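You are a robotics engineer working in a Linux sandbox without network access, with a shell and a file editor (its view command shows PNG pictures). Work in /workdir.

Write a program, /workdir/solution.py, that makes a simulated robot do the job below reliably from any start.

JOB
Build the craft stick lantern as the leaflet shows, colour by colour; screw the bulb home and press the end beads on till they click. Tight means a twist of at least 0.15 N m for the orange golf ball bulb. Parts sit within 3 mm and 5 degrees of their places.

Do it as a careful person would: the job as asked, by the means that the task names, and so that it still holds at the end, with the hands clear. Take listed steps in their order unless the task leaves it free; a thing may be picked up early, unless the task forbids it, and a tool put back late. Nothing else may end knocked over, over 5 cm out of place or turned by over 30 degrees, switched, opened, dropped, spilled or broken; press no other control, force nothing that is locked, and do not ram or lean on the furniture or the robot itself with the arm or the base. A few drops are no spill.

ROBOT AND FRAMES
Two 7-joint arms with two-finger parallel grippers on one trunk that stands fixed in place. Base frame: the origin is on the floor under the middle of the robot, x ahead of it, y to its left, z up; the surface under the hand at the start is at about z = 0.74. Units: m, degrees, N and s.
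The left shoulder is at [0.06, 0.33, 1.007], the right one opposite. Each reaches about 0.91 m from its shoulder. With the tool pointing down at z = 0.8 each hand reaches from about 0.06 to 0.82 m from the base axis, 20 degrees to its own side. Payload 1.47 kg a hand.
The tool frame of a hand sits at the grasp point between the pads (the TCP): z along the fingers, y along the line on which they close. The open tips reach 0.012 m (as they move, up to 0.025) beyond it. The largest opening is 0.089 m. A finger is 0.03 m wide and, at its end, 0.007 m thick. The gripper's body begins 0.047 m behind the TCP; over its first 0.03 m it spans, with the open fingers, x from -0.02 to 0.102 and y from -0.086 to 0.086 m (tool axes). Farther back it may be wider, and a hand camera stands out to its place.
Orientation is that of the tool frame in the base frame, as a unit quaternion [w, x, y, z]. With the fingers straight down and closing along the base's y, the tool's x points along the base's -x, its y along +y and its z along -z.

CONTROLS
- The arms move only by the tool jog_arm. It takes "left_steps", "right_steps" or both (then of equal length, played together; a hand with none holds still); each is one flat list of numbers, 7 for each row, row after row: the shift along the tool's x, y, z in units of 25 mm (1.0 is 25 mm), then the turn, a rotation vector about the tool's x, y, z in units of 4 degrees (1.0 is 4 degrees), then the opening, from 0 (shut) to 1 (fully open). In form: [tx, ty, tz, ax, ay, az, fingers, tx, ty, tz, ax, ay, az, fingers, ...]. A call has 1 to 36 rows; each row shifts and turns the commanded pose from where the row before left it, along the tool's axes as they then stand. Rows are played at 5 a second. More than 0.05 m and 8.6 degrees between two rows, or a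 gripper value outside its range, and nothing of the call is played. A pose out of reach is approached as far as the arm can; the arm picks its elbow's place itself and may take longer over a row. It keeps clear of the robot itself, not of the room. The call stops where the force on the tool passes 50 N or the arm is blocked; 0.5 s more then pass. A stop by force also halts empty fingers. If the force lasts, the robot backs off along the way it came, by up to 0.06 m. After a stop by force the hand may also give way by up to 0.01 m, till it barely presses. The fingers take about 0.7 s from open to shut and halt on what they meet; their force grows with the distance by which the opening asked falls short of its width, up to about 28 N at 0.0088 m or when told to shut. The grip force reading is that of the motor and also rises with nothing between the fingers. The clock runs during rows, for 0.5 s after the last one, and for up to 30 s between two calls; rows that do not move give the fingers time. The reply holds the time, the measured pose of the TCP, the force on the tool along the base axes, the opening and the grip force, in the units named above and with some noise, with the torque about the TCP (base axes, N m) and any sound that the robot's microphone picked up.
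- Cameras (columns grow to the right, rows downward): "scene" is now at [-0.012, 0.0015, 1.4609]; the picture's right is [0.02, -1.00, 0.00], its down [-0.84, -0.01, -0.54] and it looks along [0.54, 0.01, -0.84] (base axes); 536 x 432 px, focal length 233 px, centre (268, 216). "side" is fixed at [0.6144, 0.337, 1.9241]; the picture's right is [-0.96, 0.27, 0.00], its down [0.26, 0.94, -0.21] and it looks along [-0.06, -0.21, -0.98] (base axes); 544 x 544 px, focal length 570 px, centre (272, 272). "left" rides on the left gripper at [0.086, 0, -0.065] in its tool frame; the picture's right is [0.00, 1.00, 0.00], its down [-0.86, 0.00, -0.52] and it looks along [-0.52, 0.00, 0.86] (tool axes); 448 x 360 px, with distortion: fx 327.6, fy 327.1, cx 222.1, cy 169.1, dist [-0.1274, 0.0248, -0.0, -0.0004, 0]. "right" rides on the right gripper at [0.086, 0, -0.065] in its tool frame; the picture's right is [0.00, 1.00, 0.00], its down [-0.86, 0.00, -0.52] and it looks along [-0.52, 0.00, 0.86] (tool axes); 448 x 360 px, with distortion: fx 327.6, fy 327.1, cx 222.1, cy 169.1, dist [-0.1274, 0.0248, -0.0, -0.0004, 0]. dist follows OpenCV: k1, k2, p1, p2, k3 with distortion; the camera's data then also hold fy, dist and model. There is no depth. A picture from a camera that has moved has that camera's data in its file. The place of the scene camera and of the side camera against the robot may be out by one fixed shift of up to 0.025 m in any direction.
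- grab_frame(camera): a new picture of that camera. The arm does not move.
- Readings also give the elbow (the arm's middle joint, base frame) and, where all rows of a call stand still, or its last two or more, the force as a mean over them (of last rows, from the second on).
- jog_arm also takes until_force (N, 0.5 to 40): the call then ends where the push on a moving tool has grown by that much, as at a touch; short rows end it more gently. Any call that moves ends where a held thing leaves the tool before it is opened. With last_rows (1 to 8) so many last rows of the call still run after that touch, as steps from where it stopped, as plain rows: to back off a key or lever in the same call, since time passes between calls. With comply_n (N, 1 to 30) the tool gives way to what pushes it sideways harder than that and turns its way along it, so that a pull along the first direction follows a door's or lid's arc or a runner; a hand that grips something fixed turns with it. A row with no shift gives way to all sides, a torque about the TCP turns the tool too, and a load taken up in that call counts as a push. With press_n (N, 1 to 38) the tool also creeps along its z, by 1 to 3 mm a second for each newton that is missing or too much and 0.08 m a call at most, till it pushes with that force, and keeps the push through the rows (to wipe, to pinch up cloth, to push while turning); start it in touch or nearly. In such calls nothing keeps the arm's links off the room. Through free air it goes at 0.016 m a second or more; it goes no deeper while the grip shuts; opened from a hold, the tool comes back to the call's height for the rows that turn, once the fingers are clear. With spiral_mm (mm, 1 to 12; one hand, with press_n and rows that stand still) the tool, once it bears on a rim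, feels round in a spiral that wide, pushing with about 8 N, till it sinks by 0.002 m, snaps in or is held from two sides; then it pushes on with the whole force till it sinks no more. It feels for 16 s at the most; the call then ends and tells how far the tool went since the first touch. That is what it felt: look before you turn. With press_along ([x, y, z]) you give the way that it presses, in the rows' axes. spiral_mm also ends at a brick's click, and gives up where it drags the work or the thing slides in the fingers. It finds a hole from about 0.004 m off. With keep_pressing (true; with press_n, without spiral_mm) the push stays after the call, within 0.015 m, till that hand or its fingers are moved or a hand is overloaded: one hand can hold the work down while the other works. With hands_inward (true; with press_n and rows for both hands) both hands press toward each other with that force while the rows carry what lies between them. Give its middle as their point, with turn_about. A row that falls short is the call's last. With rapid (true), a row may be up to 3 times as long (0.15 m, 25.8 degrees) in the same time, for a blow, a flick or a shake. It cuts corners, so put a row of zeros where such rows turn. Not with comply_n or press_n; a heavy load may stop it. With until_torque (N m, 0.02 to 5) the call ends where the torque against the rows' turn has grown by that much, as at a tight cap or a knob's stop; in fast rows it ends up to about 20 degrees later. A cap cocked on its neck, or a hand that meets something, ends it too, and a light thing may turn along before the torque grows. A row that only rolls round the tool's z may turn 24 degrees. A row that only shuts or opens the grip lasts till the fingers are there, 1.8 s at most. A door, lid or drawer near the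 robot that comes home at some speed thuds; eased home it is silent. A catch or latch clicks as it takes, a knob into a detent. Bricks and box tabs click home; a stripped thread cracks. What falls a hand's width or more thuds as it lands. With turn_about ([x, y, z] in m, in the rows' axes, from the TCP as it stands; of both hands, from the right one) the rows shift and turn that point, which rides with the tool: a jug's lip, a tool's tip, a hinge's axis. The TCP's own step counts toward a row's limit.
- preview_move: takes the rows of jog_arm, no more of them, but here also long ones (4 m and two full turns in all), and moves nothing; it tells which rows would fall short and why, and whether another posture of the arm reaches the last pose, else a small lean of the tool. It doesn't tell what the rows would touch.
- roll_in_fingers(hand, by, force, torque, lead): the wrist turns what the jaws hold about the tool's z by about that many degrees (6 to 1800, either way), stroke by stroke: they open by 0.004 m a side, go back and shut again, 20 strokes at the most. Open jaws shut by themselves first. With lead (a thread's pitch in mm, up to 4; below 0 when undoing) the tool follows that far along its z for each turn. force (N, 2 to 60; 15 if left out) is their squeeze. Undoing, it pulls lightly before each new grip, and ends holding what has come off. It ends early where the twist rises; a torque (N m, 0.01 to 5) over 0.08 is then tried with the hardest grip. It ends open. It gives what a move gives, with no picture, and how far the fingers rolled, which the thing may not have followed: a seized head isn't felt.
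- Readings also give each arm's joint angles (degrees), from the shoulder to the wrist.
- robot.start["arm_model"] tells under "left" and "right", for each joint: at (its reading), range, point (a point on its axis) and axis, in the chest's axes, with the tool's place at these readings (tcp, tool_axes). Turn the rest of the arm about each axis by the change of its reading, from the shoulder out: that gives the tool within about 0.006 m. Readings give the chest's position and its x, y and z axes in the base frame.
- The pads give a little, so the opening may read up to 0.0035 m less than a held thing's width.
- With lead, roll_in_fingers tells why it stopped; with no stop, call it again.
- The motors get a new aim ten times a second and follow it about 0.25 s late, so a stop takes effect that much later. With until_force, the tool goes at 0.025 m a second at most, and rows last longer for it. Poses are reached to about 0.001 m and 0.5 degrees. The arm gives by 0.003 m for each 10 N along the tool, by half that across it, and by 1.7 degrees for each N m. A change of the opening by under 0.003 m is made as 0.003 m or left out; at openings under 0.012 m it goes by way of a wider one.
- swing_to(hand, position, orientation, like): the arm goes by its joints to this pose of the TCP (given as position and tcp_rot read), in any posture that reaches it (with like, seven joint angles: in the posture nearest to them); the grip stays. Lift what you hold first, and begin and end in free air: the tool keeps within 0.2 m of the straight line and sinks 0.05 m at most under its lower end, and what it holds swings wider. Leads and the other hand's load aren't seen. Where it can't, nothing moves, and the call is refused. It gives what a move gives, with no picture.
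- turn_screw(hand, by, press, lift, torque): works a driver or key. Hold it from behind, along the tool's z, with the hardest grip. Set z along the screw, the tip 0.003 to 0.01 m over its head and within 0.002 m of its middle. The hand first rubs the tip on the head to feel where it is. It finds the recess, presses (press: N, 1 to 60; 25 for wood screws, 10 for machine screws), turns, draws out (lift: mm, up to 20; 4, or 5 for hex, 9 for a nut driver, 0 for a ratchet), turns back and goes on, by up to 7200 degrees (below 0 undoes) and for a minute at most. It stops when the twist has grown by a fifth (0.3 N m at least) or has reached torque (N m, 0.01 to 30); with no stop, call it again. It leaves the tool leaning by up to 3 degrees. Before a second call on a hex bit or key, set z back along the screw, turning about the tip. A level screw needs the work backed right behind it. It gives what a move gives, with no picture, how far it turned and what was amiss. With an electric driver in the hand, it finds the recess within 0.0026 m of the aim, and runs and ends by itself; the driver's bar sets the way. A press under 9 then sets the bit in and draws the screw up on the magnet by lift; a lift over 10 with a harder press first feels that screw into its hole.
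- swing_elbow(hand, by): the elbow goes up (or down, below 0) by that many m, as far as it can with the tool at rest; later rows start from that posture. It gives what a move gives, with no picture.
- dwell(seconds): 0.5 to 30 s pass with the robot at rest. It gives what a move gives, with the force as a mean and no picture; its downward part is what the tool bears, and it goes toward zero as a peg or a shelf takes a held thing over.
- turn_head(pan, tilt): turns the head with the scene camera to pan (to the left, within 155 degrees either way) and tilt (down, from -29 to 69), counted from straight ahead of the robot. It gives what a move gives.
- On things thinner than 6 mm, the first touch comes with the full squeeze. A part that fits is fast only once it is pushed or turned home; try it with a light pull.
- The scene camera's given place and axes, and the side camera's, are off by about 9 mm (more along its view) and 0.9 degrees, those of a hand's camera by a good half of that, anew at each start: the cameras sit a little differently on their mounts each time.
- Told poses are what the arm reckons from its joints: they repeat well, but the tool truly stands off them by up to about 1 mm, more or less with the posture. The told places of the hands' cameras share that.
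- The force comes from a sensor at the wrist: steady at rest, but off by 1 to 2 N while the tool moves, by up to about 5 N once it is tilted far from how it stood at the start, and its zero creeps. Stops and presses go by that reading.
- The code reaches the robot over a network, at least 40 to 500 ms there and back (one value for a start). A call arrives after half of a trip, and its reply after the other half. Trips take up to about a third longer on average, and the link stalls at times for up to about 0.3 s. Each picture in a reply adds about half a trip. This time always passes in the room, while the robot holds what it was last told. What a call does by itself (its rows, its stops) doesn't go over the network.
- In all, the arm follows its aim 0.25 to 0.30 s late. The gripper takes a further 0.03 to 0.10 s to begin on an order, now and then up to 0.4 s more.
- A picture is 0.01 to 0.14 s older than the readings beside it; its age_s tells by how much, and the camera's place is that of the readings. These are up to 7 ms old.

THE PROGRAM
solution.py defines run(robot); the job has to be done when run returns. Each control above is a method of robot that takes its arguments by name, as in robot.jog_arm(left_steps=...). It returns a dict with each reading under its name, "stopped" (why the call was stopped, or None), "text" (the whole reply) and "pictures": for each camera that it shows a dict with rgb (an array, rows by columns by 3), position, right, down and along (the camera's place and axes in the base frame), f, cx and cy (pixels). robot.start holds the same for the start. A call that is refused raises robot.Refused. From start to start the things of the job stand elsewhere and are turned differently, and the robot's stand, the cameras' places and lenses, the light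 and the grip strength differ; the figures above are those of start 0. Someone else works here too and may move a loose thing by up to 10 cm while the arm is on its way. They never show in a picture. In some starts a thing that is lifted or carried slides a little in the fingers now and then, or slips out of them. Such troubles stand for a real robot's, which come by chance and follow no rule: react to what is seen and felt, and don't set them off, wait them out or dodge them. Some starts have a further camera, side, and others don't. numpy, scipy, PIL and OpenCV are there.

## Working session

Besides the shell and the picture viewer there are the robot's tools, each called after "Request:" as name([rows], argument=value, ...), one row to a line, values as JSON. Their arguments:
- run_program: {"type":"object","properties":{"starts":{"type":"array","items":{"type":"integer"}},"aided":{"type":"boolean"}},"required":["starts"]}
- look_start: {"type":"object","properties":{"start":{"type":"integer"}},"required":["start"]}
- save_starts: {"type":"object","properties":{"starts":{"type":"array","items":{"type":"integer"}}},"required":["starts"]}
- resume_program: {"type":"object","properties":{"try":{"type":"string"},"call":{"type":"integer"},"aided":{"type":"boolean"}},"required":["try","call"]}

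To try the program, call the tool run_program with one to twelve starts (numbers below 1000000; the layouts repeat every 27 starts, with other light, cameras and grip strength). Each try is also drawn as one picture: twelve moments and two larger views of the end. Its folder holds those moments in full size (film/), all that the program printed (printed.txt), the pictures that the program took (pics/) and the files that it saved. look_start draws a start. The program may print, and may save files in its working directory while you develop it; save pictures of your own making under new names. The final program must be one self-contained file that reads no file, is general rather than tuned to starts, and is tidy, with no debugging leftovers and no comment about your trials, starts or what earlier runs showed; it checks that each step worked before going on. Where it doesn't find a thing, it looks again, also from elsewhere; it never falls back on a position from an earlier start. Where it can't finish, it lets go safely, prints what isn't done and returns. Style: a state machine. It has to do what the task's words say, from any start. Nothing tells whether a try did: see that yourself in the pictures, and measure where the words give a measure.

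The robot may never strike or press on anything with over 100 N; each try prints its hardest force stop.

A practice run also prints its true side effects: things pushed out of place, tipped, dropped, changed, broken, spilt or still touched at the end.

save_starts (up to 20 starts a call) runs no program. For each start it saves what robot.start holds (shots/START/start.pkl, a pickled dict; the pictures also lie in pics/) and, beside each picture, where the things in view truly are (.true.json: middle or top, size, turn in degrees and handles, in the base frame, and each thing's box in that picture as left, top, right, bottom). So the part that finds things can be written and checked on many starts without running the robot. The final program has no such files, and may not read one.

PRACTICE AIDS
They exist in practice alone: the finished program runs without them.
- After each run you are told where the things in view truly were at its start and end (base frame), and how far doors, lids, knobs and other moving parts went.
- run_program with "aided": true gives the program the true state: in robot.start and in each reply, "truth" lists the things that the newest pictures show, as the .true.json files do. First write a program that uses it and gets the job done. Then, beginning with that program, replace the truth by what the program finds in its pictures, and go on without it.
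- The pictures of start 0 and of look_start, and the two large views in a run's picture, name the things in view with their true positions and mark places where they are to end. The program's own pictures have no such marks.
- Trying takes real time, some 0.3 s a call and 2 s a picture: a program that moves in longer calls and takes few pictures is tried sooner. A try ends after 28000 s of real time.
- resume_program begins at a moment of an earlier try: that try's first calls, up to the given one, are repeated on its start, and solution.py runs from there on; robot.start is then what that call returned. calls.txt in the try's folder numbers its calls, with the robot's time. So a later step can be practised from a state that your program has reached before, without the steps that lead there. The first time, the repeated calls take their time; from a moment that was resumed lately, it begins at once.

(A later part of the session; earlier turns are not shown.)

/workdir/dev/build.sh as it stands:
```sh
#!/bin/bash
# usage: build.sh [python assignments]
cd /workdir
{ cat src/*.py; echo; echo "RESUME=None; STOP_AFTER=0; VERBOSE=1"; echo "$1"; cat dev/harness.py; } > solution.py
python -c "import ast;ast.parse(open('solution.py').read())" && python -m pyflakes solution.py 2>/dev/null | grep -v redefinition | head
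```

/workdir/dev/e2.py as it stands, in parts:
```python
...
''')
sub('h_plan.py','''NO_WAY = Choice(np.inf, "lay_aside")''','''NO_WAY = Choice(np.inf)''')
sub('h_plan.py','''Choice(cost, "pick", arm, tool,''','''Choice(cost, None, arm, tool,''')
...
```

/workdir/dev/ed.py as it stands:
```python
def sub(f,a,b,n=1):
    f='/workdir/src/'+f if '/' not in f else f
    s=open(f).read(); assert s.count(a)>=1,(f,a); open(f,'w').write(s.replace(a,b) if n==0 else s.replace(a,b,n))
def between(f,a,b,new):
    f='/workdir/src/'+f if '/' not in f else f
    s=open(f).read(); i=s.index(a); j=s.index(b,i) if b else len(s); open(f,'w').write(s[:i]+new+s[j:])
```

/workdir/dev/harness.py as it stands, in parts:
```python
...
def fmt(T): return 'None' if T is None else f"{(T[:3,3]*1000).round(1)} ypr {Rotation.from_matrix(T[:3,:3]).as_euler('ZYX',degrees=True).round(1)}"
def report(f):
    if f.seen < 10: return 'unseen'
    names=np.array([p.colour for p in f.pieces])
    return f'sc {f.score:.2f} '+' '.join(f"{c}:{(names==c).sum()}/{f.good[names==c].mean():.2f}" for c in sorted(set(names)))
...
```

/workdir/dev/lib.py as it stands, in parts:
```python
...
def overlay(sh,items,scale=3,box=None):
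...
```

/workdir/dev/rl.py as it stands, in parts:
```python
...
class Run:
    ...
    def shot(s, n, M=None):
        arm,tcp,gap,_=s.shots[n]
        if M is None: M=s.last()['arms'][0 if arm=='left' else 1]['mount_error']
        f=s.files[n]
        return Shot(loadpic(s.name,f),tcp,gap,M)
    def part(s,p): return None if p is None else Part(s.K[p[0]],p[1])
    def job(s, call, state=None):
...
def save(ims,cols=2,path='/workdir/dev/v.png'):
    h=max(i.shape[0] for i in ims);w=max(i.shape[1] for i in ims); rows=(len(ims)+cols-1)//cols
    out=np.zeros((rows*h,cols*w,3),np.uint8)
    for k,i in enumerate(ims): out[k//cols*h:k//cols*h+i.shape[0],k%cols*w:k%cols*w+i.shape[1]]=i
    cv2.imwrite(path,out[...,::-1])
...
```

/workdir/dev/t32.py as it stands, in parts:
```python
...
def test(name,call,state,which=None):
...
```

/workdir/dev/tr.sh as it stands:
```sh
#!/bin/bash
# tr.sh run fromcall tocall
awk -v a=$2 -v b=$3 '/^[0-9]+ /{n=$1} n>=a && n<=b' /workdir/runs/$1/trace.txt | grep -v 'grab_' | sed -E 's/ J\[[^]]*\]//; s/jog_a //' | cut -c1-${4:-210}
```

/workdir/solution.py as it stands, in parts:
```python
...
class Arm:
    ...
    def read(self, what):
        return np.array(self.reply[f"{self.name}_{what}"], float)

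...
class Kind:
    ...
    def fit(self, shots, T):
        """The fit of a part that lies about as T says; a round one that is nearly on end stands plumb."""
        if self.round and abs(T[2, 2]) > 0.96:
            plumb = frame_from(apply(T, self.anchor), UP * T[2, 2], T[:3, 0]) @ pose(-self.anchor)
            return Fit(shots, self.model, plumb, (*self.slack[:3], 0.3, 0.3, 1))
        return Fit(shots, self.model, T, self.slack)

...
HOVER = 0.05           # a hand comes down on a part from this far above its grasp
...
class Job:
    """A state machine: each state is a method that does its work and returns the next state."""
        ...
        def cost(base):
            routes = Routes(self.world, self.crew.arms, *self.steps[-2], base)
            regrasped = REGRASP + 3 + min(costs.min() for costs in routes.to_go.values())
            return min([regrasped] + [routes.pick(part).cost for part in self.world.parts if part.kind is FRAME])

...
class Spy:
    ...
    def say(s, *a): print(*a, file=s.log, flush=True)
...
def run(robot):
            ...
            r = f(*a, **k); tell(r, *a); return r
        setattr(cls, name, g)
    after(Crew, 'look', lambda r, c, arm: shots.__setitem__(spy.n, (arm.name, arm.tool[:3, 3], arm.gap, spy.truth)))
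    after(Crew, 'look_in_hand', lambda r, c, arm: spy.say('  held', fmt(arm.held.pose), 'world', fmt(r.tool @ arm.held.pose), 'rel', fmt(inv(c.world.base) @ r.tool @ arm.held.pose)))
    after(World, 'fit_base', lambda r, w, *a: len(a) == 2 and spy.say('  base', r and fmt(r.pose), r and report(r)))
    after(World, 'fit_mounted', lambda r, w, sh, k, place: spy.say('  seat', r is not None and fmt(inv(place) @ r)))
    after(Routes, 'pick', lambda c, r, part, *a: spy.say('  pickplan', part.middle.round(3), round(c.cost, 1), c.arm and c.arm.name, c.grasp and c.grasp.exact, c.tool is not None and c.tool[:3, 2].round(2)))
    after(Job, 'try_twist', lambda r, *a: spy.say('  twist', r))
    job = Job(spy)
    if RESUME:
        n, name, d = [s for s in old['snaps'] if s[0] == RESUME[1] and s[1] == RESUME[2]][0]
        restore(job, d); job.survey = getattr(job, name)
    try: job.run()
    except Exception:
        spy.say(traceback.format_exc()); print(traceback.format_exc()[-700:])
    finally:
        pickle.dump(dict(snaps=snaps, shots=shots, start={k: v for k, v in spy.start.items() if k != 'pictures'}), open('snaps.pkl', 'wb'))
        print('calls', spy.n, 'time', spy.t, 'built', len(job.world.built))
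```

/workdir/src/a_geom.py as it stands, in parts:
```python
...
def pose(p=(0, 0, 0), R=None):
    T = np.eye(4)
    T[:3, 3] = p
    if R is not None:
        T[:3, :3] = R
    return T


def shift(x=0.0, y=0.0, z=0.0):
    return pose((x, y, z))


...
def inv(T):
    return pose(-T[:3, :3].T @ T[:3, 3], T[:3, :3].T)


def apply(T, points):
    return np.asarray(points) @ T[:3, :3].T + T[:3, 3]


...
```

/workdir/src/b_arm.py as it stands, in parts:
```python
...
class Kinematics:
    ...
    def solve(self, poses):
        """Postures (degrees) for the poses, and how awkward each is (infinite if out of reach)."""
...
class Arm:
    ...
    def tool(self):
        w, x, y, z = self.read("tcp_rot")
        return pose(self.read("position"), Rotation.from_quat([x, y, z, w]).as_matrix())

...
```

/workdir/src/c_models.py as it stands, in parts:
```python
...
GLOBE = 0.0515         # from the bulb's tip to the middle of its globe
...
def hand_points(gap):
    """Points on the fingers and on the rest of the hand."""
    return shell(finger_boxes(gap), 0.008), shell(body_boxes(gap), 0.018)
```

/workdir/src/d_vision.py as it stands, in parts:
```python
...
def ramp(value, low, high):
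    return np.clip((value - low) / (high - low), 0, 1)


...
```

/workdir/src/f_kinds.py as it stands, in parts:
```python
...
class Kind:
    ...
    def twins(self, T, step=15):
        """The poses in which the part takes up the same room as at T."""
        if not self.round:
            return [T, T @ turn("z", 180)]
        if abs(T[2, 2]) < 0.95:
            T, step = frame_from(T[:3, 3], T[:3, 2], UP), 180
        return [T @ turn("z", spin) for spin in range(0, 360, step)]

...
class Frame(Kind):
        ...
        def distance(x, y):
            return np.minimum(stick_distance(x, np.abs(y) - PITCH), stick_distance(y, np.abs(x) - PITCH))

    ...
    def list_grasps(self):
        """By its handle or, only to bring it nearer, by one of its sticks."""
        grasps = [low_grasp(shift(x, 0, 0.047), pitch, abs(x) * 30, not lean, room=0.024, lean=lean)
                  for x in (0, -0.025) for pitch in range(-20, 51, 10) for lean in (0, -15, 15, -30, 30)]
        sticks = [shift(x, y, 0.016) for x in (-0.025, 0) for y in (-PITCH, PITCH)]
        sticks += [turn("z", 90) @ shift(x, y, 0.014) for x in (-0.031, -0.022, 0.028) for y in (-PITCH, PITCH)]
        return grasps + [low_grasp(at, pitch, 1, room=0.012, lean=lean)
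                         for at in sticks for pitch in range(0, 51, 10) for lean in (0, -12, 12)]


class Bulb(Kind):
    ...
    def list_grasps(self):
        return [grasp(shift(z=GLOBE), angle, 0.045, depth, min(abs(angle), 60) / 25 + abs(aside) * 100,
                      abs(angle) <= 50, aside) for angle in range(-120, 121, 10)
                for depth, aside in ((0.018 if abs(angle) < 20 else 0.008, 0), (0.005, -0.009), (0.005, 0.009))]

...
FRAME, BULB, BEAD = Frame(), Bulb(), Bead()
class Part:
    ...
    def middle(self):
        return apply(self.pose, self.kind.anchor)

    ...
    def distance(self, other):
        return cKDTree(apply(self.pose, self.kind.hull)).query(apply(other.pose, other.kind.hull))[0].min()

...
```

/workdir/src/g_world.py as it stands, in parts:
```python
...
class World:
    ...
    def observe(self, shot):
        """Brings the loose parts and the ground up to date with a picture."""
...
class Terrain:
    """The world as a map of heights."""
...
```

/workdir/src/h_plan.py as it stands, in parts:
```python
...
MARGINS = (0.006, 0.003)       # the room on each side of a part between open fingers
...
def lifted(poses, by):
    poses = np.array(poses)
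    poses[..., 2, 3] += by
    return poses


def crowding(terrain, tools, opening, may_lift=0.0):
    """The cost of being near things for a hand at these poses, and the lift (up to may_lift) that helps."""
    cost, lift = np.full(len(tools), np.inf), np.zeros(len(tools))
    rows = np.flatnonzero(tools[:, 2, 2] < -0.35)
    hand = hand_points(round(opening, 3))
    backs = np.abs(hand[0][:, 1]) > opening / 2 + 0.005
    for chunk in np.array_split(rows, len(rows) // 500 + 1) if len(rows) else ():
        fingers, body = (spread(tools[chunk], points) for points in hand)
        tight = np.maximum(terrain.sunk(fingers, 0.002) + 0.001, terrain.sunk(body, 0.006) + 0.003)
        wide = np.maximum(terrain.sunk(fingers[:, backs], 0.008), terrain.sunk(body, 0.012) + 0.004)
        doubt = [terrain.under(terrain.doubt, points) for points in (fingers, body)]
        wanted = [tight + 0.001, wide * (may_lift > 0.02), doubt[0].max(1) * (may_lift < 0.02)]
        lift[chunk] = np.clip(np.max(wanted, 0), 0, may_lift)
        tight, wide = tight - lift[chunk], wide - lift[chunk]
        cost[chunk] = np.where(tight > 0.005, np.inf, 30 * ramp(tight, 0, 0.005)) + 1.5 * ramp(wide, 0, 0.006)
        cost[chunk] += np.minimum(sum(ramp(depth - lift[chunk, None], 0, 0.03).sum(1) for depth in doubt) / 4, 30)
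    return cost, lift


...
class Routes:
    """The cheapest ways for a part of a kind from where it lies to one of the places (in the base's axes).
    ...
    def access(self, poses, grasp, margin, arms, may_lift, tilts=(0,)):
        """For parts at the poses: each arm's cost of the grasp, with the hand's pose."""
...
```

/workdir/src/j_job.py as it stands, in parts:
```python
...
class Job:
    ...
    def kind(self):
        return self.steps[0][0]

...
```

```bash
cd /workdir/dev && sed -i 's/for x in (-0.031, -0.022, 0.028) for y/for x in (-0.041, -0.036, -0.028, 0.028) for y/' ../src/f_kinds.py && cat > t33.py <<'EOF'
from t32 import *
r=Run('020_start6'); j=r.job(360,'pick')
for p in j.world.parts:
    if p.distance(j.part)<0.04: print(p.kind.name,fmt(p.pose))
test('020_start19',9999,'pick')
test('020_start14',9999,'inspect','handle frame')
r=Run('020_start19'); j=r.job(9999,'pick'); t=Terrain(j.world); print(fmt(j.part.pose), j.world.leaflet and fmt(j.world.leaflet[0]))
for g in FRAME.grasps:
    tools=np.array(FRAME.twins(j.part.pose))@g.tool
    c,l=crowding(t,tools,0.03,g.spare)
    for a in j.crew.arms:
        k=[a.kin.solve(lifted(tools,h))[1] for h in (0,HOVER)]
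        for i in range(2):
            if np.isfinite(k[0][i]): print(a.name,(g.tool[:3,3]*1000).round(),tools[i,:3,2].round(2),c[i].round(1),k[0][i].round(1),k[1][i].round(1),round(g.spare,4))
EOF
python t33.py | head -70
```

```text
{'green slat': 251, 'yellow slat': 251, 'red slat': 251, 'handle frame': 296, 'bulb': 75, 'bead': 180}
green slat [588.6 349.1 749.1] ypr [87.69 -0.08 -4.63]
green slat [547.3 350.5 748.9] ypr [85.9  -0.11 -5.07]
yellow slat [528.7 352.5 745.4] ypr [79.75 -0.   -0.25]
020_start19 9999 handle frame [0.893 0.076 0.759] [0.1 0.  1. ] 
    pick 14.7 left p[0.881 0.148 0.783] z[ 0.54 -0.27 -0.8 ] x[ 0.73 -0.32  0.6 ] ex=False None spare 0.0085 open 0.030 3.1s
    then 6.7 left p[ 0.429 -0.14   0.77 ] z[ 0.32 -0.56 -0.77] x[ 0.38 -0.66  0.64] ex=False set_down spare 0.0085 open 0.028
020_start14 9999 handle frame [0.903 0.186 0.76 ] [0. 0. 1.] 
    pick 12.5 left p[0.855 0.24  0.781] z[ 0.45  0.05 -0.89] x[0.88 0.15 0.46] ex=False None spare 0.0080 open 0.030 2.9s
    then 6.7 left p[ 0.458 -0.194  0.771] z[-0.43 -0.25 -0.87] x[-0.75 -0.43  0.5 ] ex=False set_down spare 0.0080 open 0.028
[891.7  75.5 743.3] ypr [65.02  1.49  2.98] [ 848.9 -291.   740. ] ypr [-90.86   0.    60.19]
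left [ 60. -42.  31.] [ 0.54 -0.27 -0.8 ] 2.5 0.0 0.0 0.0085
left [-60. -42.  31.] [ 0.54 -0.27 -0.8 ] 1.5 0.9 0.5 0.0085
left [ 60. -37.  31.] [ 0.54 -0.27 -0.8 ] inf 0.0 0.0 0.0085
left [-60. -37.  31.] [ 0.54 -0.27 -0.8 ] inf 1.9 1.0 0.0085
left [ 60. -29.  31.] [ 0.54 -0.27 -0.8 ] inf 0.2 0.1 0.0085
left [ 64. -41.  34.] [ 0.48 -0.02 -0.88] 9.6 2.1 1.6 0.0019
left [ 60. -44.  30.] [ 0.66 -0.33 -0.68] 2.4 1.0 0.8 0.009
left [-60. -44.  30.] [ 0.66 -0.33 -0.68] 1.5 0.5 0.4 0.009
left [ 60. -39.  30.] [ 0.66 -0.33 -0.68] inf 1.0 0.7 0.009
left [-60. -39.  30.] [ 0.66 -0.33 -0.68] inf 0.4 0.3 0.009
left [ 60. -31.  30.] [ 0.66 -0.33 -0.68] inf 0.8 0.5 0.009
left [-60. -31.  30.] [ 0.66 -0.33 -0.68] inf 0.5 0.2 0.009
left [ 56. -44.  34.] [ 0.44 -0.46 -0.78] 21.6 0.2 0.1 0.0024
left [ 64. -44.  34.] [ 0.61 -0.08 -0.79] 17.7 0.1 0.1 0.0024
left [-56. -44.  34.] [ 0.61 -0.08 -0.79] inf 0.1 0.0 0.0024
left [ 56. -39.  34.] [ 0.44 -0.46 -0.78] inf 0.2 0.1 0.0024
left [ 64. -39.  34.] [ 0.61 -0.08 -0.79] 2.5 0.1 0.0 0.0024
left [-56. -39.  34.] [ 0.61 -0.08 -0.79] inf 0.4 0.2 0.0024
left [ 56. -31.  34.] [ 0.44 -0.46 -0.78] inf 0.7 0.4 0.0024
left [ 64. -31.  34.] [ 0.61 -0.08 -0.79] inf 0.1 0.1 0.0024
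left [-56. -31.  34.] [ 0.61 -0.08 -0.79] inf 1.5 0.7 0.0024
left [ 57. -47.  32.] [ 0.55 -0.51 -0.66] 21.4 0.8 0.6 0.0036
left [ 63. -47.  32.] [ 0.73 -0.13 -0.67] 19.1 1.1 0.9 0.0036
left [-63. -47.  32.] [ 0.55 -0.51 -0.66] inf 0.6 0.4 0.0036
left [-57. -47.  32.] [ 0.73 -0.13 -0.67] inf 0.9 0.6 0.0036
left [ 57. -42.  32.] [ 0.55 -0.51 -0.66] inf 0.7 0.5 0.0036
left [ 63. -42.  32.] [ 0.73 -0.13 -0.67] 1.1 1.1 0.8 0.0036
left [-63. -42.  32.] [ 0.55 -0.51 -0.66] 10.3 0.9 0.5 0.0036
left [-57. -42.  32.] [ 0.73 -0.13 -0.67] 7.0 0.8 0.5 0.0036
left [ 57. -34.  32.] [ 0.55 -0.51 -0.66] inf 0.6 0.4 0.0036
left [ 63. -34.  32.] [ 0.73 -0.13 -0.67] inf 0.9 0.6 0.0036
left [-63. -34.  32.] [ 0.55 -0.51 -0.66] inf 2.0 0.9 0.0036
left [-57. -34.  32.] [ 0.73 -0.13 -0.67] inf 0.6 0.4 0.0036
```

```bash
cd /workdir/dev && python - <<'EOF'
from ed import *
sub('h_plan.py','''np.minimum(sum(ramp(depth - lift[chunk, None], 0, 0.03).sum(1) for depth in doubt) / 4, 30)''','''np.minimum(sum((ramp(depth - lift[chunk, None], 0, 0.035) ** 3).sum(1) for depth in doubt), 35)''')
sub('f_kinds.py','(0.005, -0.009), (0.005, 0.009))','(0.005, -0.011), (0.005, 0.011))')
EOF
cat > t33.py <<'EOF'
from t32 import *
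r=Run('020_start6'); j=r.job(355,'inspect')
for n in (355,358,362):
    j.world.observe(r.shot(n))
    print(n,[(p.kind.name,fmt(p.pose)) for p in j.world.parts if p.kind.name.startswith('yel') and p.middle[1]>0.3 and p.middle[0]<0.6])
for name,n in (('020_start0',63),('020_start5',65)):
    r=Run(name); j=r.job(n,'pick'); t=Terrain(j.world); ro=Routes(j.world,j.crew.arms,BULB,j.steps[0][1]); out=[]
    for k,g in enumerate(BULB.grasps):
        for m in MARGINS:
            for a,((c,),(T,)) in ro.access([j.part.pose],g,m,j.crew.arms,g.spare).items():
                if np.isfinite(c): out.append((c+g.cost+ro.to_go(a,k),c,a.name,m,T[:3,2].round(2),(inv(g.tool)@shift(z=GLOBE))[:3,3].round(3),apply(T,hand_points(0.045)[0])[:,2].min().round(4),g.exact))
    for o in sorted(out,key=lambda o:o[0])[:6]: print(name,'%.1f %.1f'%o[:2],*o[2:])
EOF
python t33.py
```

```text
{'green slat': 251, 'yellow slat': 251, 'red slat': 251, 'handle frame': 296, 'bulb': 75, 'bead': 180}
355 [('yellow slat', '[519.3 351.2 762.7] ypr [  80.31    0.87 -179.99]')]
358 [('yellow slat', '[517.5 350.8 762.8] ypr [ 79.8    0.26 179.99]')]
362 [('yellow slat', '[517.5 350.8 762.8] ypr [ 79.8    0.26 179.99]')]
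020_start0 13.1 9.5 right 0.006 [-0.45  0.08 -0.89] [0.    0.    0.015] 0.7536 True
020_start0 15.1 4.2 right 0.006 [-0.45  0.08 -0.89] [0.011 0.    0.018] 0.7584 True
020_start0 16.0 4.6 right 0.006 [-0.3   0.05 -0.95] [0.011 0.    0.018] 0.7587 False
020_start0 16.6 4.2 right 0.006 [ 0.67 -0.11 -0.74] [-0.011  0.     0.018] 0.7582 False
020_start0 16.7 4.6 right 0.006 [ 0.38 -0.06 -0.92] [-0.011  0.     0.018] 0.7585 False
020_start0 16.7 5.3 right 0.006 [-0.13  0.02 -0.99] [0.011 0.    0.018] 0.7592 False
020_start5 16.2 4.7 right 0.006 [ 0.37 -0.04 -0.93] [-0.011  0.     0.018] 0.758 False
020_start5 16.3 4.5 right 0.006 [ 0.66 -0.08 -0.74] [-0.011  0.     0.018] 0.7577 False
020_start5 16.7 5.2 right 0.006 [ 0.53 -0.06 -0.85] [-0.011  0.     0.018] 0.7577 False
020_start5 17.0 5.5 right 0.006 [ 0.21 -0.02 -0.98] [-0.011  0.     0.018] 0.7584 False
020_start5 17.6 6.0 right 0.006 [-0.14  0.02 -0.99] [0.011 0.    0.018] 0.7586 False
020_start5 18.6 7.0 right 0.006 [ 0.03 -0.   -1.  ] [-0.011  0.     0.018] 0.759 False
```

```bash
cd /workdir/dev && python - <<'EOF'
from ed import *
sub('h_plan.py','''        cost[chunk] += np.minimum(sum((ramp(depth - lift[chunk, None], 0, 0.035) ** 3).sum(1) for depth in doubt), 35)''','''        cost[chunk] += np.minimum(sum(2 * (ramp(d - lift[chunk, None], 0, 0.035) ** 3).sum(1) for d in doubt), 40)''')
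EOF
cd /workdir && dev/build.sh "STOP_AFTER=3" && python - <<'EOF'
s=open('/workdir/solution.py').read()
s=s.replace("    job = Job(spy)\n","""    job = Job(spy)
    for rows in ([0,0,-1,0,0,0,1]*2, [-2,0,0,0,0,0,1]*12):
        r = robot.preview_move(right_steps=rows); spy.say('PREVIEW', {k: v for k, v in r.items() if k != 'pictures'})
""")
open('/workdir/solution.py','w').write(s)
EOF
```

```text
(no output)
```

Request:
run_program(starts=[0,5,7,11,25])

```text
start 0: the program ran to its end; ended at 452 s after 239 calls; force stops 0; side effects: none; picture: runs/021_start0/film.png
truly, at the start (base frame, m): lantern base middle [0.51, 0.067, 0.813], turned -24.0 degrees; green slat middle [0.593, 0.408, 0.756], turned -87.0 degrees; green slat middle [0.427, -0.193, 0.752], turned 166.0 degrees; yellow slat middle [0.507, 0.404, 0.756], turned -87.0 degrees; yellow slat middle [0.723, 0.414, 0.756], turned -87.0 degrees; red slat middle [0.636, -0.193, 0.756], turned -91.0 degrees; red slat middle [0.636, 0.41, 0.756], turned -87.0 degrees; green slat middle [0.549, -0.191, 0.756], turned -91.0 degrees; green slat middle [0.55, 0.406, 0.756], turned -87.0 degrees; yellow slat middle [0.674, 0.263, 0.752], turned -135.0 degrees; yellow slat middle [0.679, -0.194, 0.756], turned -91.0 degrees; red slat middle [0.68, 0.412, 0.756], turned -87.0 degrees; red slat middle [0.593, -0.192, 0.756], turned -91.0 degrees; handle frame middle [0.837, 0.131, 0.769], turned 6.0 degrees; orange golf ball bulb middle [0.621, -0.365, 0.759], turned -98.0 degrees; blue end bead middle [0.718, -0.112, 0.757], turned -110.0 degrees
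truly, at the end (base frame, m): lantern base middle [0.51, 0.067, 0.813], turned -28.0 degrees; green slat middle [0.593, 0.408, 0.756], turned -87.0 degrees; green slat middle [0.563, 0.04, 0.776], turned -118.0 degrees; yellow slat middle [0.507, 0.404, 0.756], turned -87.0 degrees; yellow slat middle [0.723, 0.414, 0.756], turned -87.0 degrees; red slat middle [0.636, -0.193, 0.756], turned -91.0 degrees; red slat middle [0.636, 0.41, 0.756], turned -87.0 degrees; green slat middle [0.457, 0.095, 0.776], turned 62.0 degrees; green slat middle [0.55, 0.406, 0.756], turned -87.0 degrees; yellow slat middle [0.674, 0.263, 0.752], turned -135.0 degrees; yellow slat middle [0.679, -0.194, 0.756], turned -91.0 degrees; red slat middle [0.68, 0.412, 0.756], turned -87.0 degrees; red slat middle [0.593, -0.192, 0.756], turned -91.0 degrees; handle frame middle [0.837, 0.131, 0.769], turned 6.0 degrees; orange golf ball bulb middle [0.51, 0.067, 0.833], turned 58.0 degrees; blue end bead middle [0.718, -0.112, 0.757], turned -110.0 degrees
[81] set_down bulb
pick: the fingers meet something beside the green slat
[184] find_lantern green slat
calls 237 time 451.8 built 3

start 5: the program ran to its end; ended at 380 s after 212 calls; force stops 0; side effects: none; picture: runs/021_start5/film.png
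truly, at the start (base frame, m): lantern base middle [0.496, 0.045, 0.813], turned 176.0 degrees; green slat middle [0.496, 0.229, 0.748], turned 145.0 degrees; green slat middle [0.48, -0.258, 0.752], turned 118.0 degrees; yellow slat middle [0.504, 0.419, 0.752], turned 98.0 degrees; yellow slat middle [0.787, 0.31, 0.748], turned 89.0 degrees; red slat middle [0.642, -0.24, 0.756], turned -90.0 degrees; red slat middle [0.642, 0.377, 0.756], turned -90.0 degrees; green slat middle [0.555, -0.24, 0.756], turned -90.0 degrees; green slat middle [0.556, 0.378, 0.756], turned -90.0 degrees; yellow slat middle [0.658, 0.227, 0.752], turned 136.0 degrees; yellow slat middle [0.685, -0.24, 0.756], turned -90.0 degrees; red slat middle [0.685, 0.377, 0.756], turned -90.0 degrees; red slat middle [0.598, -0.24, 0.756], turned -90.0 degrees; handle frame middle [0.839, 0.068, 0.769], turned 53.0 degrees; orange golf ball bulb middle [0.704, -0.411, 0.759], turned -99.0 degrees; blue end bead middle [0.746, -0.181, 0.757], turned -118.0 degrees
truly, at the end (base frame, m): lantern base middle [0.495, 0.045, 0.813], turned 174.0 degrees; green slat middle [0.496, 0.229, 0.748], turned 145.0 degrees; green slat middle [0.48, -0.258, 0.752], turned 118.0 degrees; yellow slat middle [0.504, 0.419, 0.752], turned 98.0 degrees; yellow slat middle [0.787, 0.31, 0.748], turned 89.0 degrees; red slat middle [0.642, -0.24, 0.756], turned -90.0 degrees; red slat middle [0.642, 0.377, 0.756], turned -90.0 degrees; green slat middle [0.556, 0.039, 0.776], turned -96.0 degrees; green slat middle [0.436, 0.05, 0.776], turned -95.0 degrees; yellow slat middle [0.658, 0.227, 0.752], turned 136.0 degrees; yellow slat middle [0.685, -0.24, 0.756], turned -90.0 degrees; red slat middle [0.685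, 0.377, 0.756], turned -90.0 degrees; red slat middle [0.598, -0.24, 0.756], turned -90.0 degrees; handle frame middle [0.839, 0.068, 0.769], turned 53.0 degrees; orange golf ball bulb middle [0.495, 0.045, 0.833], turned 50.0 degrees; blue end bead middle [0.746, -0.181, 0.757], turned -118.0 degrees
[81] set_down bulb
calls 210 time 380.0 built 3

start 7: the program ran to its end; ended at 327 s after 181 calls; force stops 0; side effects: none; picture: runs/021_start7/film.png
truly, at the start (base frame, m): lantern base middle [0.519, -0.136, 0.813], turned -174.0 degrees; green slat middle [0.601, 0.253, 0.756], turned -92.0 degrees; green slat middle [0.353, -0.317, 0.748], turned 56.0 degrees; yellow slat middle [0.504, 0.288, 0.756], turned 93.0 degrees; yellow slat middle [0.654, 0.066, 0.748], turned -179.0 degrees; red slat middle [0.642, -0.358, 0.756], turned -92.0 degrees; red slat middle [0.644, 0.252, 0.756], turned -92.0 degrees; green slat middle [0.556, -0.356, 0.756], turned -92.0 degrees; green slat middle [0.558, 0.254, 0.756], turned -92.0 degrees; yellow slat middle [0.513, 0.115, 0.752], turned 82.0 degrees; yellow slat middle [0.686, -0.359, 0.756], turned -92.0 degrees; red slat middle [0.758, 0.229, 0.752], turned -94.0 degrees; red slat middle [0.599, -0.357, 0.756], turned -92.0 degrees; handle frame middle [0.731, -0.058, 0.773], turned 2.0 degrees; orange golf ball bulb middle [0.584, -0.472, 0.767], turned 97.0 degrees; blue end bead middle [0.752, -0.288, 0.757], turned -94.0 degrees
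truly, at the end (base frame, m): lantern base middle [0.519, -0.136, 0.813], turned -174.0 degrees; green slat middle [0.601, 0.253, 0.756], turned -92.0 degrees; green slat middle [0.459, -0.143, 0.776], turned 96.0 degrees; yellow slat middle [0.504, 0.288, 0.756], turned 93.0 degrees; yellow slat middle [0.654, 0.066, 0.748], turned -179.0 degrees; red slat middle [0.642, -0.358, 0.756], turned -92.0 degrees; red slat middle [0.644, 0.252, 0.756], turned -92.0 degrees; green slat middle [0.578, -0.13, 0.776], turned 96.0 degrees; green slat middle [0.558, 0.254, 0.756], turned -92.0 degrees; yellow slat middle [0.513, 0.115, 0.752], turned 82.0 degrees; yellow slat middle [0.686, -0.359, 0.756], turned -92.0 degrees; red slat middle [0.758, 0.229, 0.752], turned -94.0 degrees; red slat middle [0.599, -0.357, 0.756], turned -92.0 degrees; handle frame middle [0.731, -0.058, 0.773], turned 2.0 degrees; orange golf ball bulb middle [0.519, -0.136, 0.833], turned 41.0 degrees; blue end bead middle [0.752, -0.288, 0.757], turned -94.0 degrees
calls 179 time 327.3 built 3

start 11: the program ran to its end; ended at 327 s after 186 calls; force stops 0; side effects: none; picture: runs/021_start11/film.png
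truly, at the start (base frame, m): lantern base middle [0.573, -0.007, 0.813], turned -105.0 degrees; green slat middle [0.586, 0.286, 0.756], turned -86.0 degrees; green slat middle [0.486, -0.24, 0.752], turned -60.0 degrees; yellow slat middle [0.494, 0.31, 0.756], turned 99.0 degrees; yellow slat middle [0.73, 0.294, 0.756], turned 99.0 degrees; red slat middle [0.642, -0.29, 0.756], turned -90.0 degrees; red slat middle [0.629, 0.289, 0.756], turned -86.0 degrees; green slat middle [0.555, -0.29, 0.756], turned -90.0 degrees; green slat middle [0.543, 0.283, 0.756], turned -86.0 degrees; yellow slat middle [0.755, 0.157, 0.752], turned -12.0 degrees; yellow slat middle [0.685, -0.29, 0.756], turned -90.0 degrees; red slat middle [0.672, 0.292, 0.756], turned -86.0 degrees; red slat middle [0.599, -0.29, 0.756], turned -90.0 degrees; handle frame middle [0.818, 0.028, 0.769], turned 96.0 degrees; orange golf ball bulb middle [0.604, -0.473, 0.759], turned -83.0 degrees; blue end bead middle [0.723, -0.206, 0.757], turned -94.0 degrees
truly, at the end (base frame, m): lantern base middle [0.573, -0.007, 0.813], turned -105.0 degrees; green slat middle [0.631, -0.023, 0.776], turned 75.0 degrees; green slat middle [0.515, 0.009, 0.776], turned -105.0 degrees; yellow slat middle [0.494, 0.31, 0.756], turned 99.0 degrees; yellow slat middle [0.73, 0.294, 0.756], turned 99.0 degrees; red slat middle [0.642, -0.29, 0.756], turned -90.0 degrees; red slat middle [0.629, 0.289, 0.756], turned -86.0 degrees; green slat middle [0.555, -0.29, 0.756], turned -90.0 degrees; green slat middle [0.543, 0.283, 0.756], turned -86.0 degrees; yellow slat middle [0.755, 0.156, 0.752], turned -12.0 degrees; yellow slat middle [0.685, -0.29, 0.756], turned -90.0 degrees; red slat middle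 [0.672, 0.292, 0.756], turned -86.0 degrees; red slat middle [0.599, -0.29, 0.756], turned -90.0 degrees; handle frame middle [0.818, 0.028, 0.769], turned 96.0 degrees; orange golf ball bulb middle [0.573, -0.007, 0.833], turned -11.0 degrees; blue end bead middle [0.723, -0.206, 0.757], turned -94.0 degrees
calls 184 time 327.0 built 3

start 25: the program ran to its end; ended at 349 s after 177 calls; force stops 0; side effects: none; picture: runs/021_start25/film.png
truly, at the start (base frame, m): lantern base middle [0.545, -0.104, 0.813], turned -145.0 degrees; green slat middle [0.597, 0.272, 0.756], turned -91.0 degrees; green slat middle [0.396, -0.322, 0.748], turned -14.0 degrees; yellow slat middle [0.49, 0.302, 0.756], turned 92.0 degrees; yellow slat middle [0.758, 0.297, 0.752], turned -66.0 degrees; red slat middle [0.642, -0.34, 0.756], turned -90.0 degrees; red slat middle [0.64, 0.271, 0.756], turned -91.0 degrees; green slat middle [0.555, -0.34, 0.756], turned -90.0 degrees; green slat middle [0.553, 0.273, 0.756], turned -91.0 degrees; yellow slat middle [0.493, 0.117, 0.752], turned 34.0 degrees; yellow slat middle [0.685, -0.34, 0.756], turned -90.0 degrees; red slat middle [0.683, 0.27, 0.756], turned -91.0 degrees; red slat middle [0.599, -0.34, 0.756], turned -90.0 degrees; handle frame middle [0.807, -0.009, 0.769], turned 128.0 degrees; orange golf ball bulb middle [0.68, -0.513, 0.761], turned -68.0 degrees; blue end bead middle [0.728, -0.285, 0.757], turned 90.0 degrees
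truly, at the end (base frame, m): lantern base middle [0.545, -0.104, 0.813], turned -145.0 degrees; green slat middle [0.597, 0.272, 0.756], turned -91.0 degrees; green slat middle [0.496, -0.138, 0.776], turned -55.0 degrees; yellow slat middle [0.49, 0.302, 0.756], turned 92.0 degrees; yellow slat middle [0.758, 0.297, 0.752], turned -66.0 degrees; red slat middle [0.642, -0.34, 0.756], turned -90.0 degrees; red slat middle [0.64, 0.271, 0.756], turned -91.0 degrees; green slat middle [0.555, -0.34, 0.756], turned -90.0 degrees; green slat middle [0.594, -0.069, 0.776], turned -55.0 degrees; yellow slat middle [0.493, 0.117, 0.752], turned 34.0 degrees; yellow slat middle [0.685, -0.34, 0.756], turned -90.0 degrees; red slat middle [0.683, 0.27, 0.756], turned -91.0 degrees; red slat middle [0.599, -0.34, 0.756], turned -90.0 degrees; handle frame middle [0.807, -0.009, 0.769], turned 128.0 degrees; orange golf ball bulb middle [0.545, -0.104, 0.833], turned -15.0 degrees; blue end bead middle [0.728, -0.285, 0.757], turned 90.0 degrees
calls 175 time 348.8 built 3
```

```bash
cd /workdir; grep PREVIEW runs/021_start0/trace.txt | cut -c1-900; grep -n -B8 '!! pick' runs/021_start0/trace.txt | grep -v grab_ | sed -E 's/ J\[[^]]*\]//; s/T\[[^]]*\]//' | cut -c1-175; grep -E '^  (base|twist)|roll_|== (screw|find)' runs/021_start0/trace.txt | sed -E 's/ J\[[^]]*\]//' | cut -c1-330
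```

```text
PREVIEW {'stopped': None, 'text': 'every row is in reach', 'every row is in reach': ''}
PREVIEW {'stopped': None, 'text': 'right hand would fall short: row 5, 6, 7, 8, 9, 10, 11, 12 (row 5: the arm is stretched; short by 0.016 m and 0.0 degrees; no clear posture reaches the last pose from here)', 'right hand would fall short': 'row 5, 6, 7, 8, 9, 10, 11, 12 (row 5: the arm is stretched; short by 0.016 m and 0.0 degrees; no clear posture reaches the last pose from here)'}
186-== pick green slat call 143 t 307.3 tries 0
187-  pickplan [ 0.549 -0.191  0.762] 1.2 right True [-0.  0. -1.]
188-144 swing  t=311.5 r p[0.5483, -0.1855, 0.8259] z[-0. -0. -1.] F[0.1, 0.0, -0.4]  g 0.0696
189-145 jog_a right=1 t=313.6 r p[0.5485, -0.1853, 0.8258] z[-0. -0. -1.] F[0.1, -0.1, -0.5]  g 0.0296
190-146 jog_a right=1 t=314.5 r p[0.5486, -0.1852, 0.826] z[-0. -0. -1.] F[-0.1, 0.0, -0.3]  g 0.0296
192-148 jog_a right=1 t=315.7 r p[0.549, -0.1852, 0.8143] z[-0. -0. -1.] F[0.1, 0.1, -0.4]  g 0.0296
193-149 jog_a right=8 until=4 t=318.0 r p[0.5495, -0.1853, 0.7874] z[-0. -0. -1.] F[0.3, 0.6, 0.2]  g 0.0296 STOP stopped in row 8 (right hand): the force on the tool changed 
194:!! pick the fingers meet something beside the green slat
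  base [509.9  66.3 740.1] ypr [156.2   0.    0. ] ['[ 3.   3.4 10.1] ypr [-0.3  0.5 -0.5]', '[-3.4 -1.  -1.9] ypr [ 0.  -0.2 -0. ]'] [('bul', 0.2)] 18
  base [510.   65.7 740. ] ypr [156.3  -0.    0.2] sc 0.53 brown:160/1.00 china:53/1.00 hole:58/0.95 post:263/1.00 white:108/0.66
  base [509.9  65.9 739.9] ypr [156.3  -0.1   0.2] sc 0.52 brown:317/1.00 china:116/1.00 hole:108/0.83 post:527/0.98 white:204/0.70
  base [510.1  66.  740. ] ypr [156.4  -0.    0.2] sc 0.54 brown:143/1.00 china:44/1.00 hole:12/0.92 post:254/0.99 white:80/0.55
== screw bulb call 123 t 229.2 tries 1
  base [510.3  66.7 740.4] ypr [156.2   0.    0. ] sc 0.53 brown:200/0.99 china:68/0.99 hole:6/0.50 post:337/0.98 white:53/0.75
130 roll_ by=1080 lead=3.6 torqu=0.2 t=287.7 r p[0.51, 0.0664, 0.8545] z[ 0.01 -0.01 -1.  ] F[0.1, 0.0, -0.4] T[0.0, 0.0, 0.01] g 0.0644 STOP the twist at the wrist rose to the torque asked for | fingers rolled: 679.0 | strokes: 6
  twist 0.24
  base None None
== find_lantern green slat call 179 t 364.7 tries 1
  base [510.5  67.6 740.4] ypr [152.6  -0.1  -0.1] sc 0.57 brown:162/0.99 china:20/1.00 orange:23/1.00 post:251/1.00 white:6/0.50
  base [510.5  67.3 740.5] ypr [152.6  -0.    0. ] sc 0.49 brown:234/0.99 china:66/1.00 hole:20/0.60 orange:127/0.87 post:338/0.98 white:58/0.79
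  base [510.3  67.4 740.6] ypr [152.6  -0.1  -0. ] sc 0.54 brown:172/1.00 china:67/1.00 hole:17/0.71 orange:95/0.73 post:150/0.98 white:47/0.72
  base [510.4  67.3 740.5] ypr [152.6  -0.   -0.1] sc 0.53 brown:198/1.00 china:16/1.00 foot:4/0.50 green:141/0.99 orange:30/0.77 post:279/0.97 white:1/1.00
  base [510.6  67.6 740.5] ypr [152.7  -0.   -0.2] sc 0.46 brown:269/0.99 china:80/0.88 foot:16/0.69 green:266/0.80 hole:12/0.75 orange:127/0.65 post:422/0.97 white:46/0.76
  base [510.8  67.8 740.5] ypr [152.7  -0.   -0. ] sc 0.51 brown:178/0.99 china:60/0.88 foot:12/0.75 green:122/0.88 hole:6/0.33 orange:88/0.80 post:193/0.99 white:39/0.82
```

```bash
cd /workdir && dev/tr.sh 021_start0 128 142 190; cd dev; cat > t30.py <<'EOF'
from rl import *
ims=[]
r=Run('021_start0'); ns=sorted(r.shots); k=[i for i,x in enumerate(ns) if x<149][-1]
j=r.job(149,'pick'); print(fmt(j.part.pose),ns[k-2:k+3], j.part.pose[:3,2])
for x in ns[k-2:k+1]:
    sh=r.shot(x); ims.append(overlay(sh,[(j.part.kind.model,j.part.pose)],1))
    f=j.part.kind.fit([sh],j.part.pose); print(fmt(f.pose),report(f))
print(fmt(r.job(152,'recover').part.pose))
save(ims,3)
EOF
python t30.py; grep '  part' ../runs/021_start0/trace.txt
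```

```text
128 right=1 t=235.4 r p[0.5104, 0.0667, 0.9005] z[-0.  0. -1.] F[0.2, 0.2, -0.2] T[-0.02, 0.02, 0.0] g 0.0624
129 right=8 until=4 t=237.7 r p[0.5107, 0.0668, 0.8608] z[-0.  0. -1.] F[0.2, 0.1, -0.4] T[-0.01, 0.01, 0.01] g 0.0624
130 roll_ by=1080 lead=3.6 torqu=0.2 t=287.7 r p[0.51, 0.0664, 0.8545] z[ 0.01 -0.01 -1.  ] F[0.1, 0.0, -0.4] T[0.0, 0.0, 0.01] g 0.0644 STOP the twist at the wrist rose to the torque asked 
131 right=1 t=289.5 r p[0.51, 0.0664, 0.8547] z[ 0.01 -0.01 -1.  ] F[0.1, 0.1, -0.5] T[-0.01, 0.01, 0.0] g 0.0444
132 right=2 t=290.6 r p[0.51, 0.0664, 0.8547] z[ 0.01 -0.01 -1.  ] F[0.0, 0.1, -0.4] T[-0.01, 0.0, 0.0] g 0.0444
133 right=2 t=291.7 r p[0.51, 0.0664, 0.8547] z[ 0.01 -0.01 -1.  ] F[0.2, -0.2, -0.6] T[-0.02, -0.01, 0.24] g 0.0444
  twist 0.24
134 right=1 t=293.2 r p[0.51, 0.0664, 0.8547] z[ 0.01 -0.01 -1.  ] F[0.1, 0.1, -0.6] T[-0.01, 0.01, 0.0] g 0.0616
135 right=5 t=294.9 r p[0.5095, 0.0662, 0.9041] z[ 0.01 -0.01 -1.  ] F[0.0, 0.2, -0.3] T[-0.02, -0.01, 0.0] g 0.0616
== done bulb call 135 t 294.9 tries 1
== choose green slat call 135 t 294.9 tries 0
  pickplan [ 0.549 -0.19   0.763] 1.3 right True [ 0.    0.01 -1.  ]
  pickplan [ 0.425 -0.194  0.758] 1.6 left True [ 0.05 -0.01 -1.  ]
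  pickplan [0.55  0.406 0.762] 2.1 left True [ 0. -0. -1.]
  pickplan [0.594 0.408 0.762] 2.2 left True [-0.    0.01 -1.  ]
== inspect green slat call 135 t 294.9 tries 0
136 right=1 t=297.7 r p[0.5096, 0.0663, 0.9041] z[ 0.01 -0.01 -1.  ] F[0.2, 0.2, -0.3] T[-0.02, 0.01, 0.0] g 0.0696
137 swing  t=300.3 r p[0.5752, -0.1801, 0.9459] z[-0.03 -0.29 -0.96] F[0.0, 0.3, -0.4] T[-0.05, -0.01, -0.02] g 0.0696
138 right=2 t=302.2 r p[0.5757, -0.1809, 0.9159] z[-0.03 -0.29 -0.96] F[0.1, 0.0, -0.2] T[0.0, 0.0, -0.03] g 0.0696
139 right=1 t=303.1 r p[0.5756, -0.1808, 0.9159] z[-0.03 -0.29 -0.96] F[0.1, 0.1, -0.2] T[-0.02, -0.01, -0.03] g 0.0696
141 swing  t=306.4 r p[0.5122, -0.2462, 0.9038] z[ 0.14  0.11 -0.98] F[0.2, 0.3, -0.1] T[-0.05, 0.0, 0.0] g 0.0696
142 right=1 t=307.3 r p[0.5123, -0.2457, 0.9039] z[ 0.14  0.11 -0.99] F[0.2, 0.3, -0.3] T[-0.05, 0.02, 0.02] g 0.0696
[ 548.7 -191.1  748. ] ypr [88.49 -0.07  0.01] [140, 143, 147, 153, 156] [ 0.0001 -0.0013  1.    ]
[ 549.2 -191.5  749.1] ypr [88.56  0.31 -0.01] foot:8/1.00/+0.30 green:137/1.00/-0.05 hole:24/1.00/-0.38
[ 549.7 -189.   745.4] ypr [89.12 -1.25  0.  ] foot:10/0.50/+1.04 green:118/0.97/-0.08 hole:24/1.00/-0.25
[ 548.8 -191.4  748.7] ypr [88.56  0.16 -0.  ] green:198/1.00/-0.13 hole:33/0.91/+0.09
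[ 548.8 -191.1  748.1] ypr [88.54 -0.11  0.01]
  part [ 586.4 -359.4  751.3] ypr [-2.  77.3  7.5] axis [ 0.96 -0.17  0.22]
  part [604.8  10.3 751. ] ypr [-61.3  77.7  -5.6] axis [ 0.55 -0.81  0.21]
  part [ 548.7 -191.1  748. ] ypr [88.5 -0.1  0. ] axis [ 0. -0.  1.]
  part [ 426.8 -194.   745.2] ypr [165.9   3.3  -0. ] axis [-0.06  0.01  1.  ]
  part [ 516.9 -239.9  748.4] ypr [86.5 -0.1 -0. ] axis [-0. -0.  1.]
```

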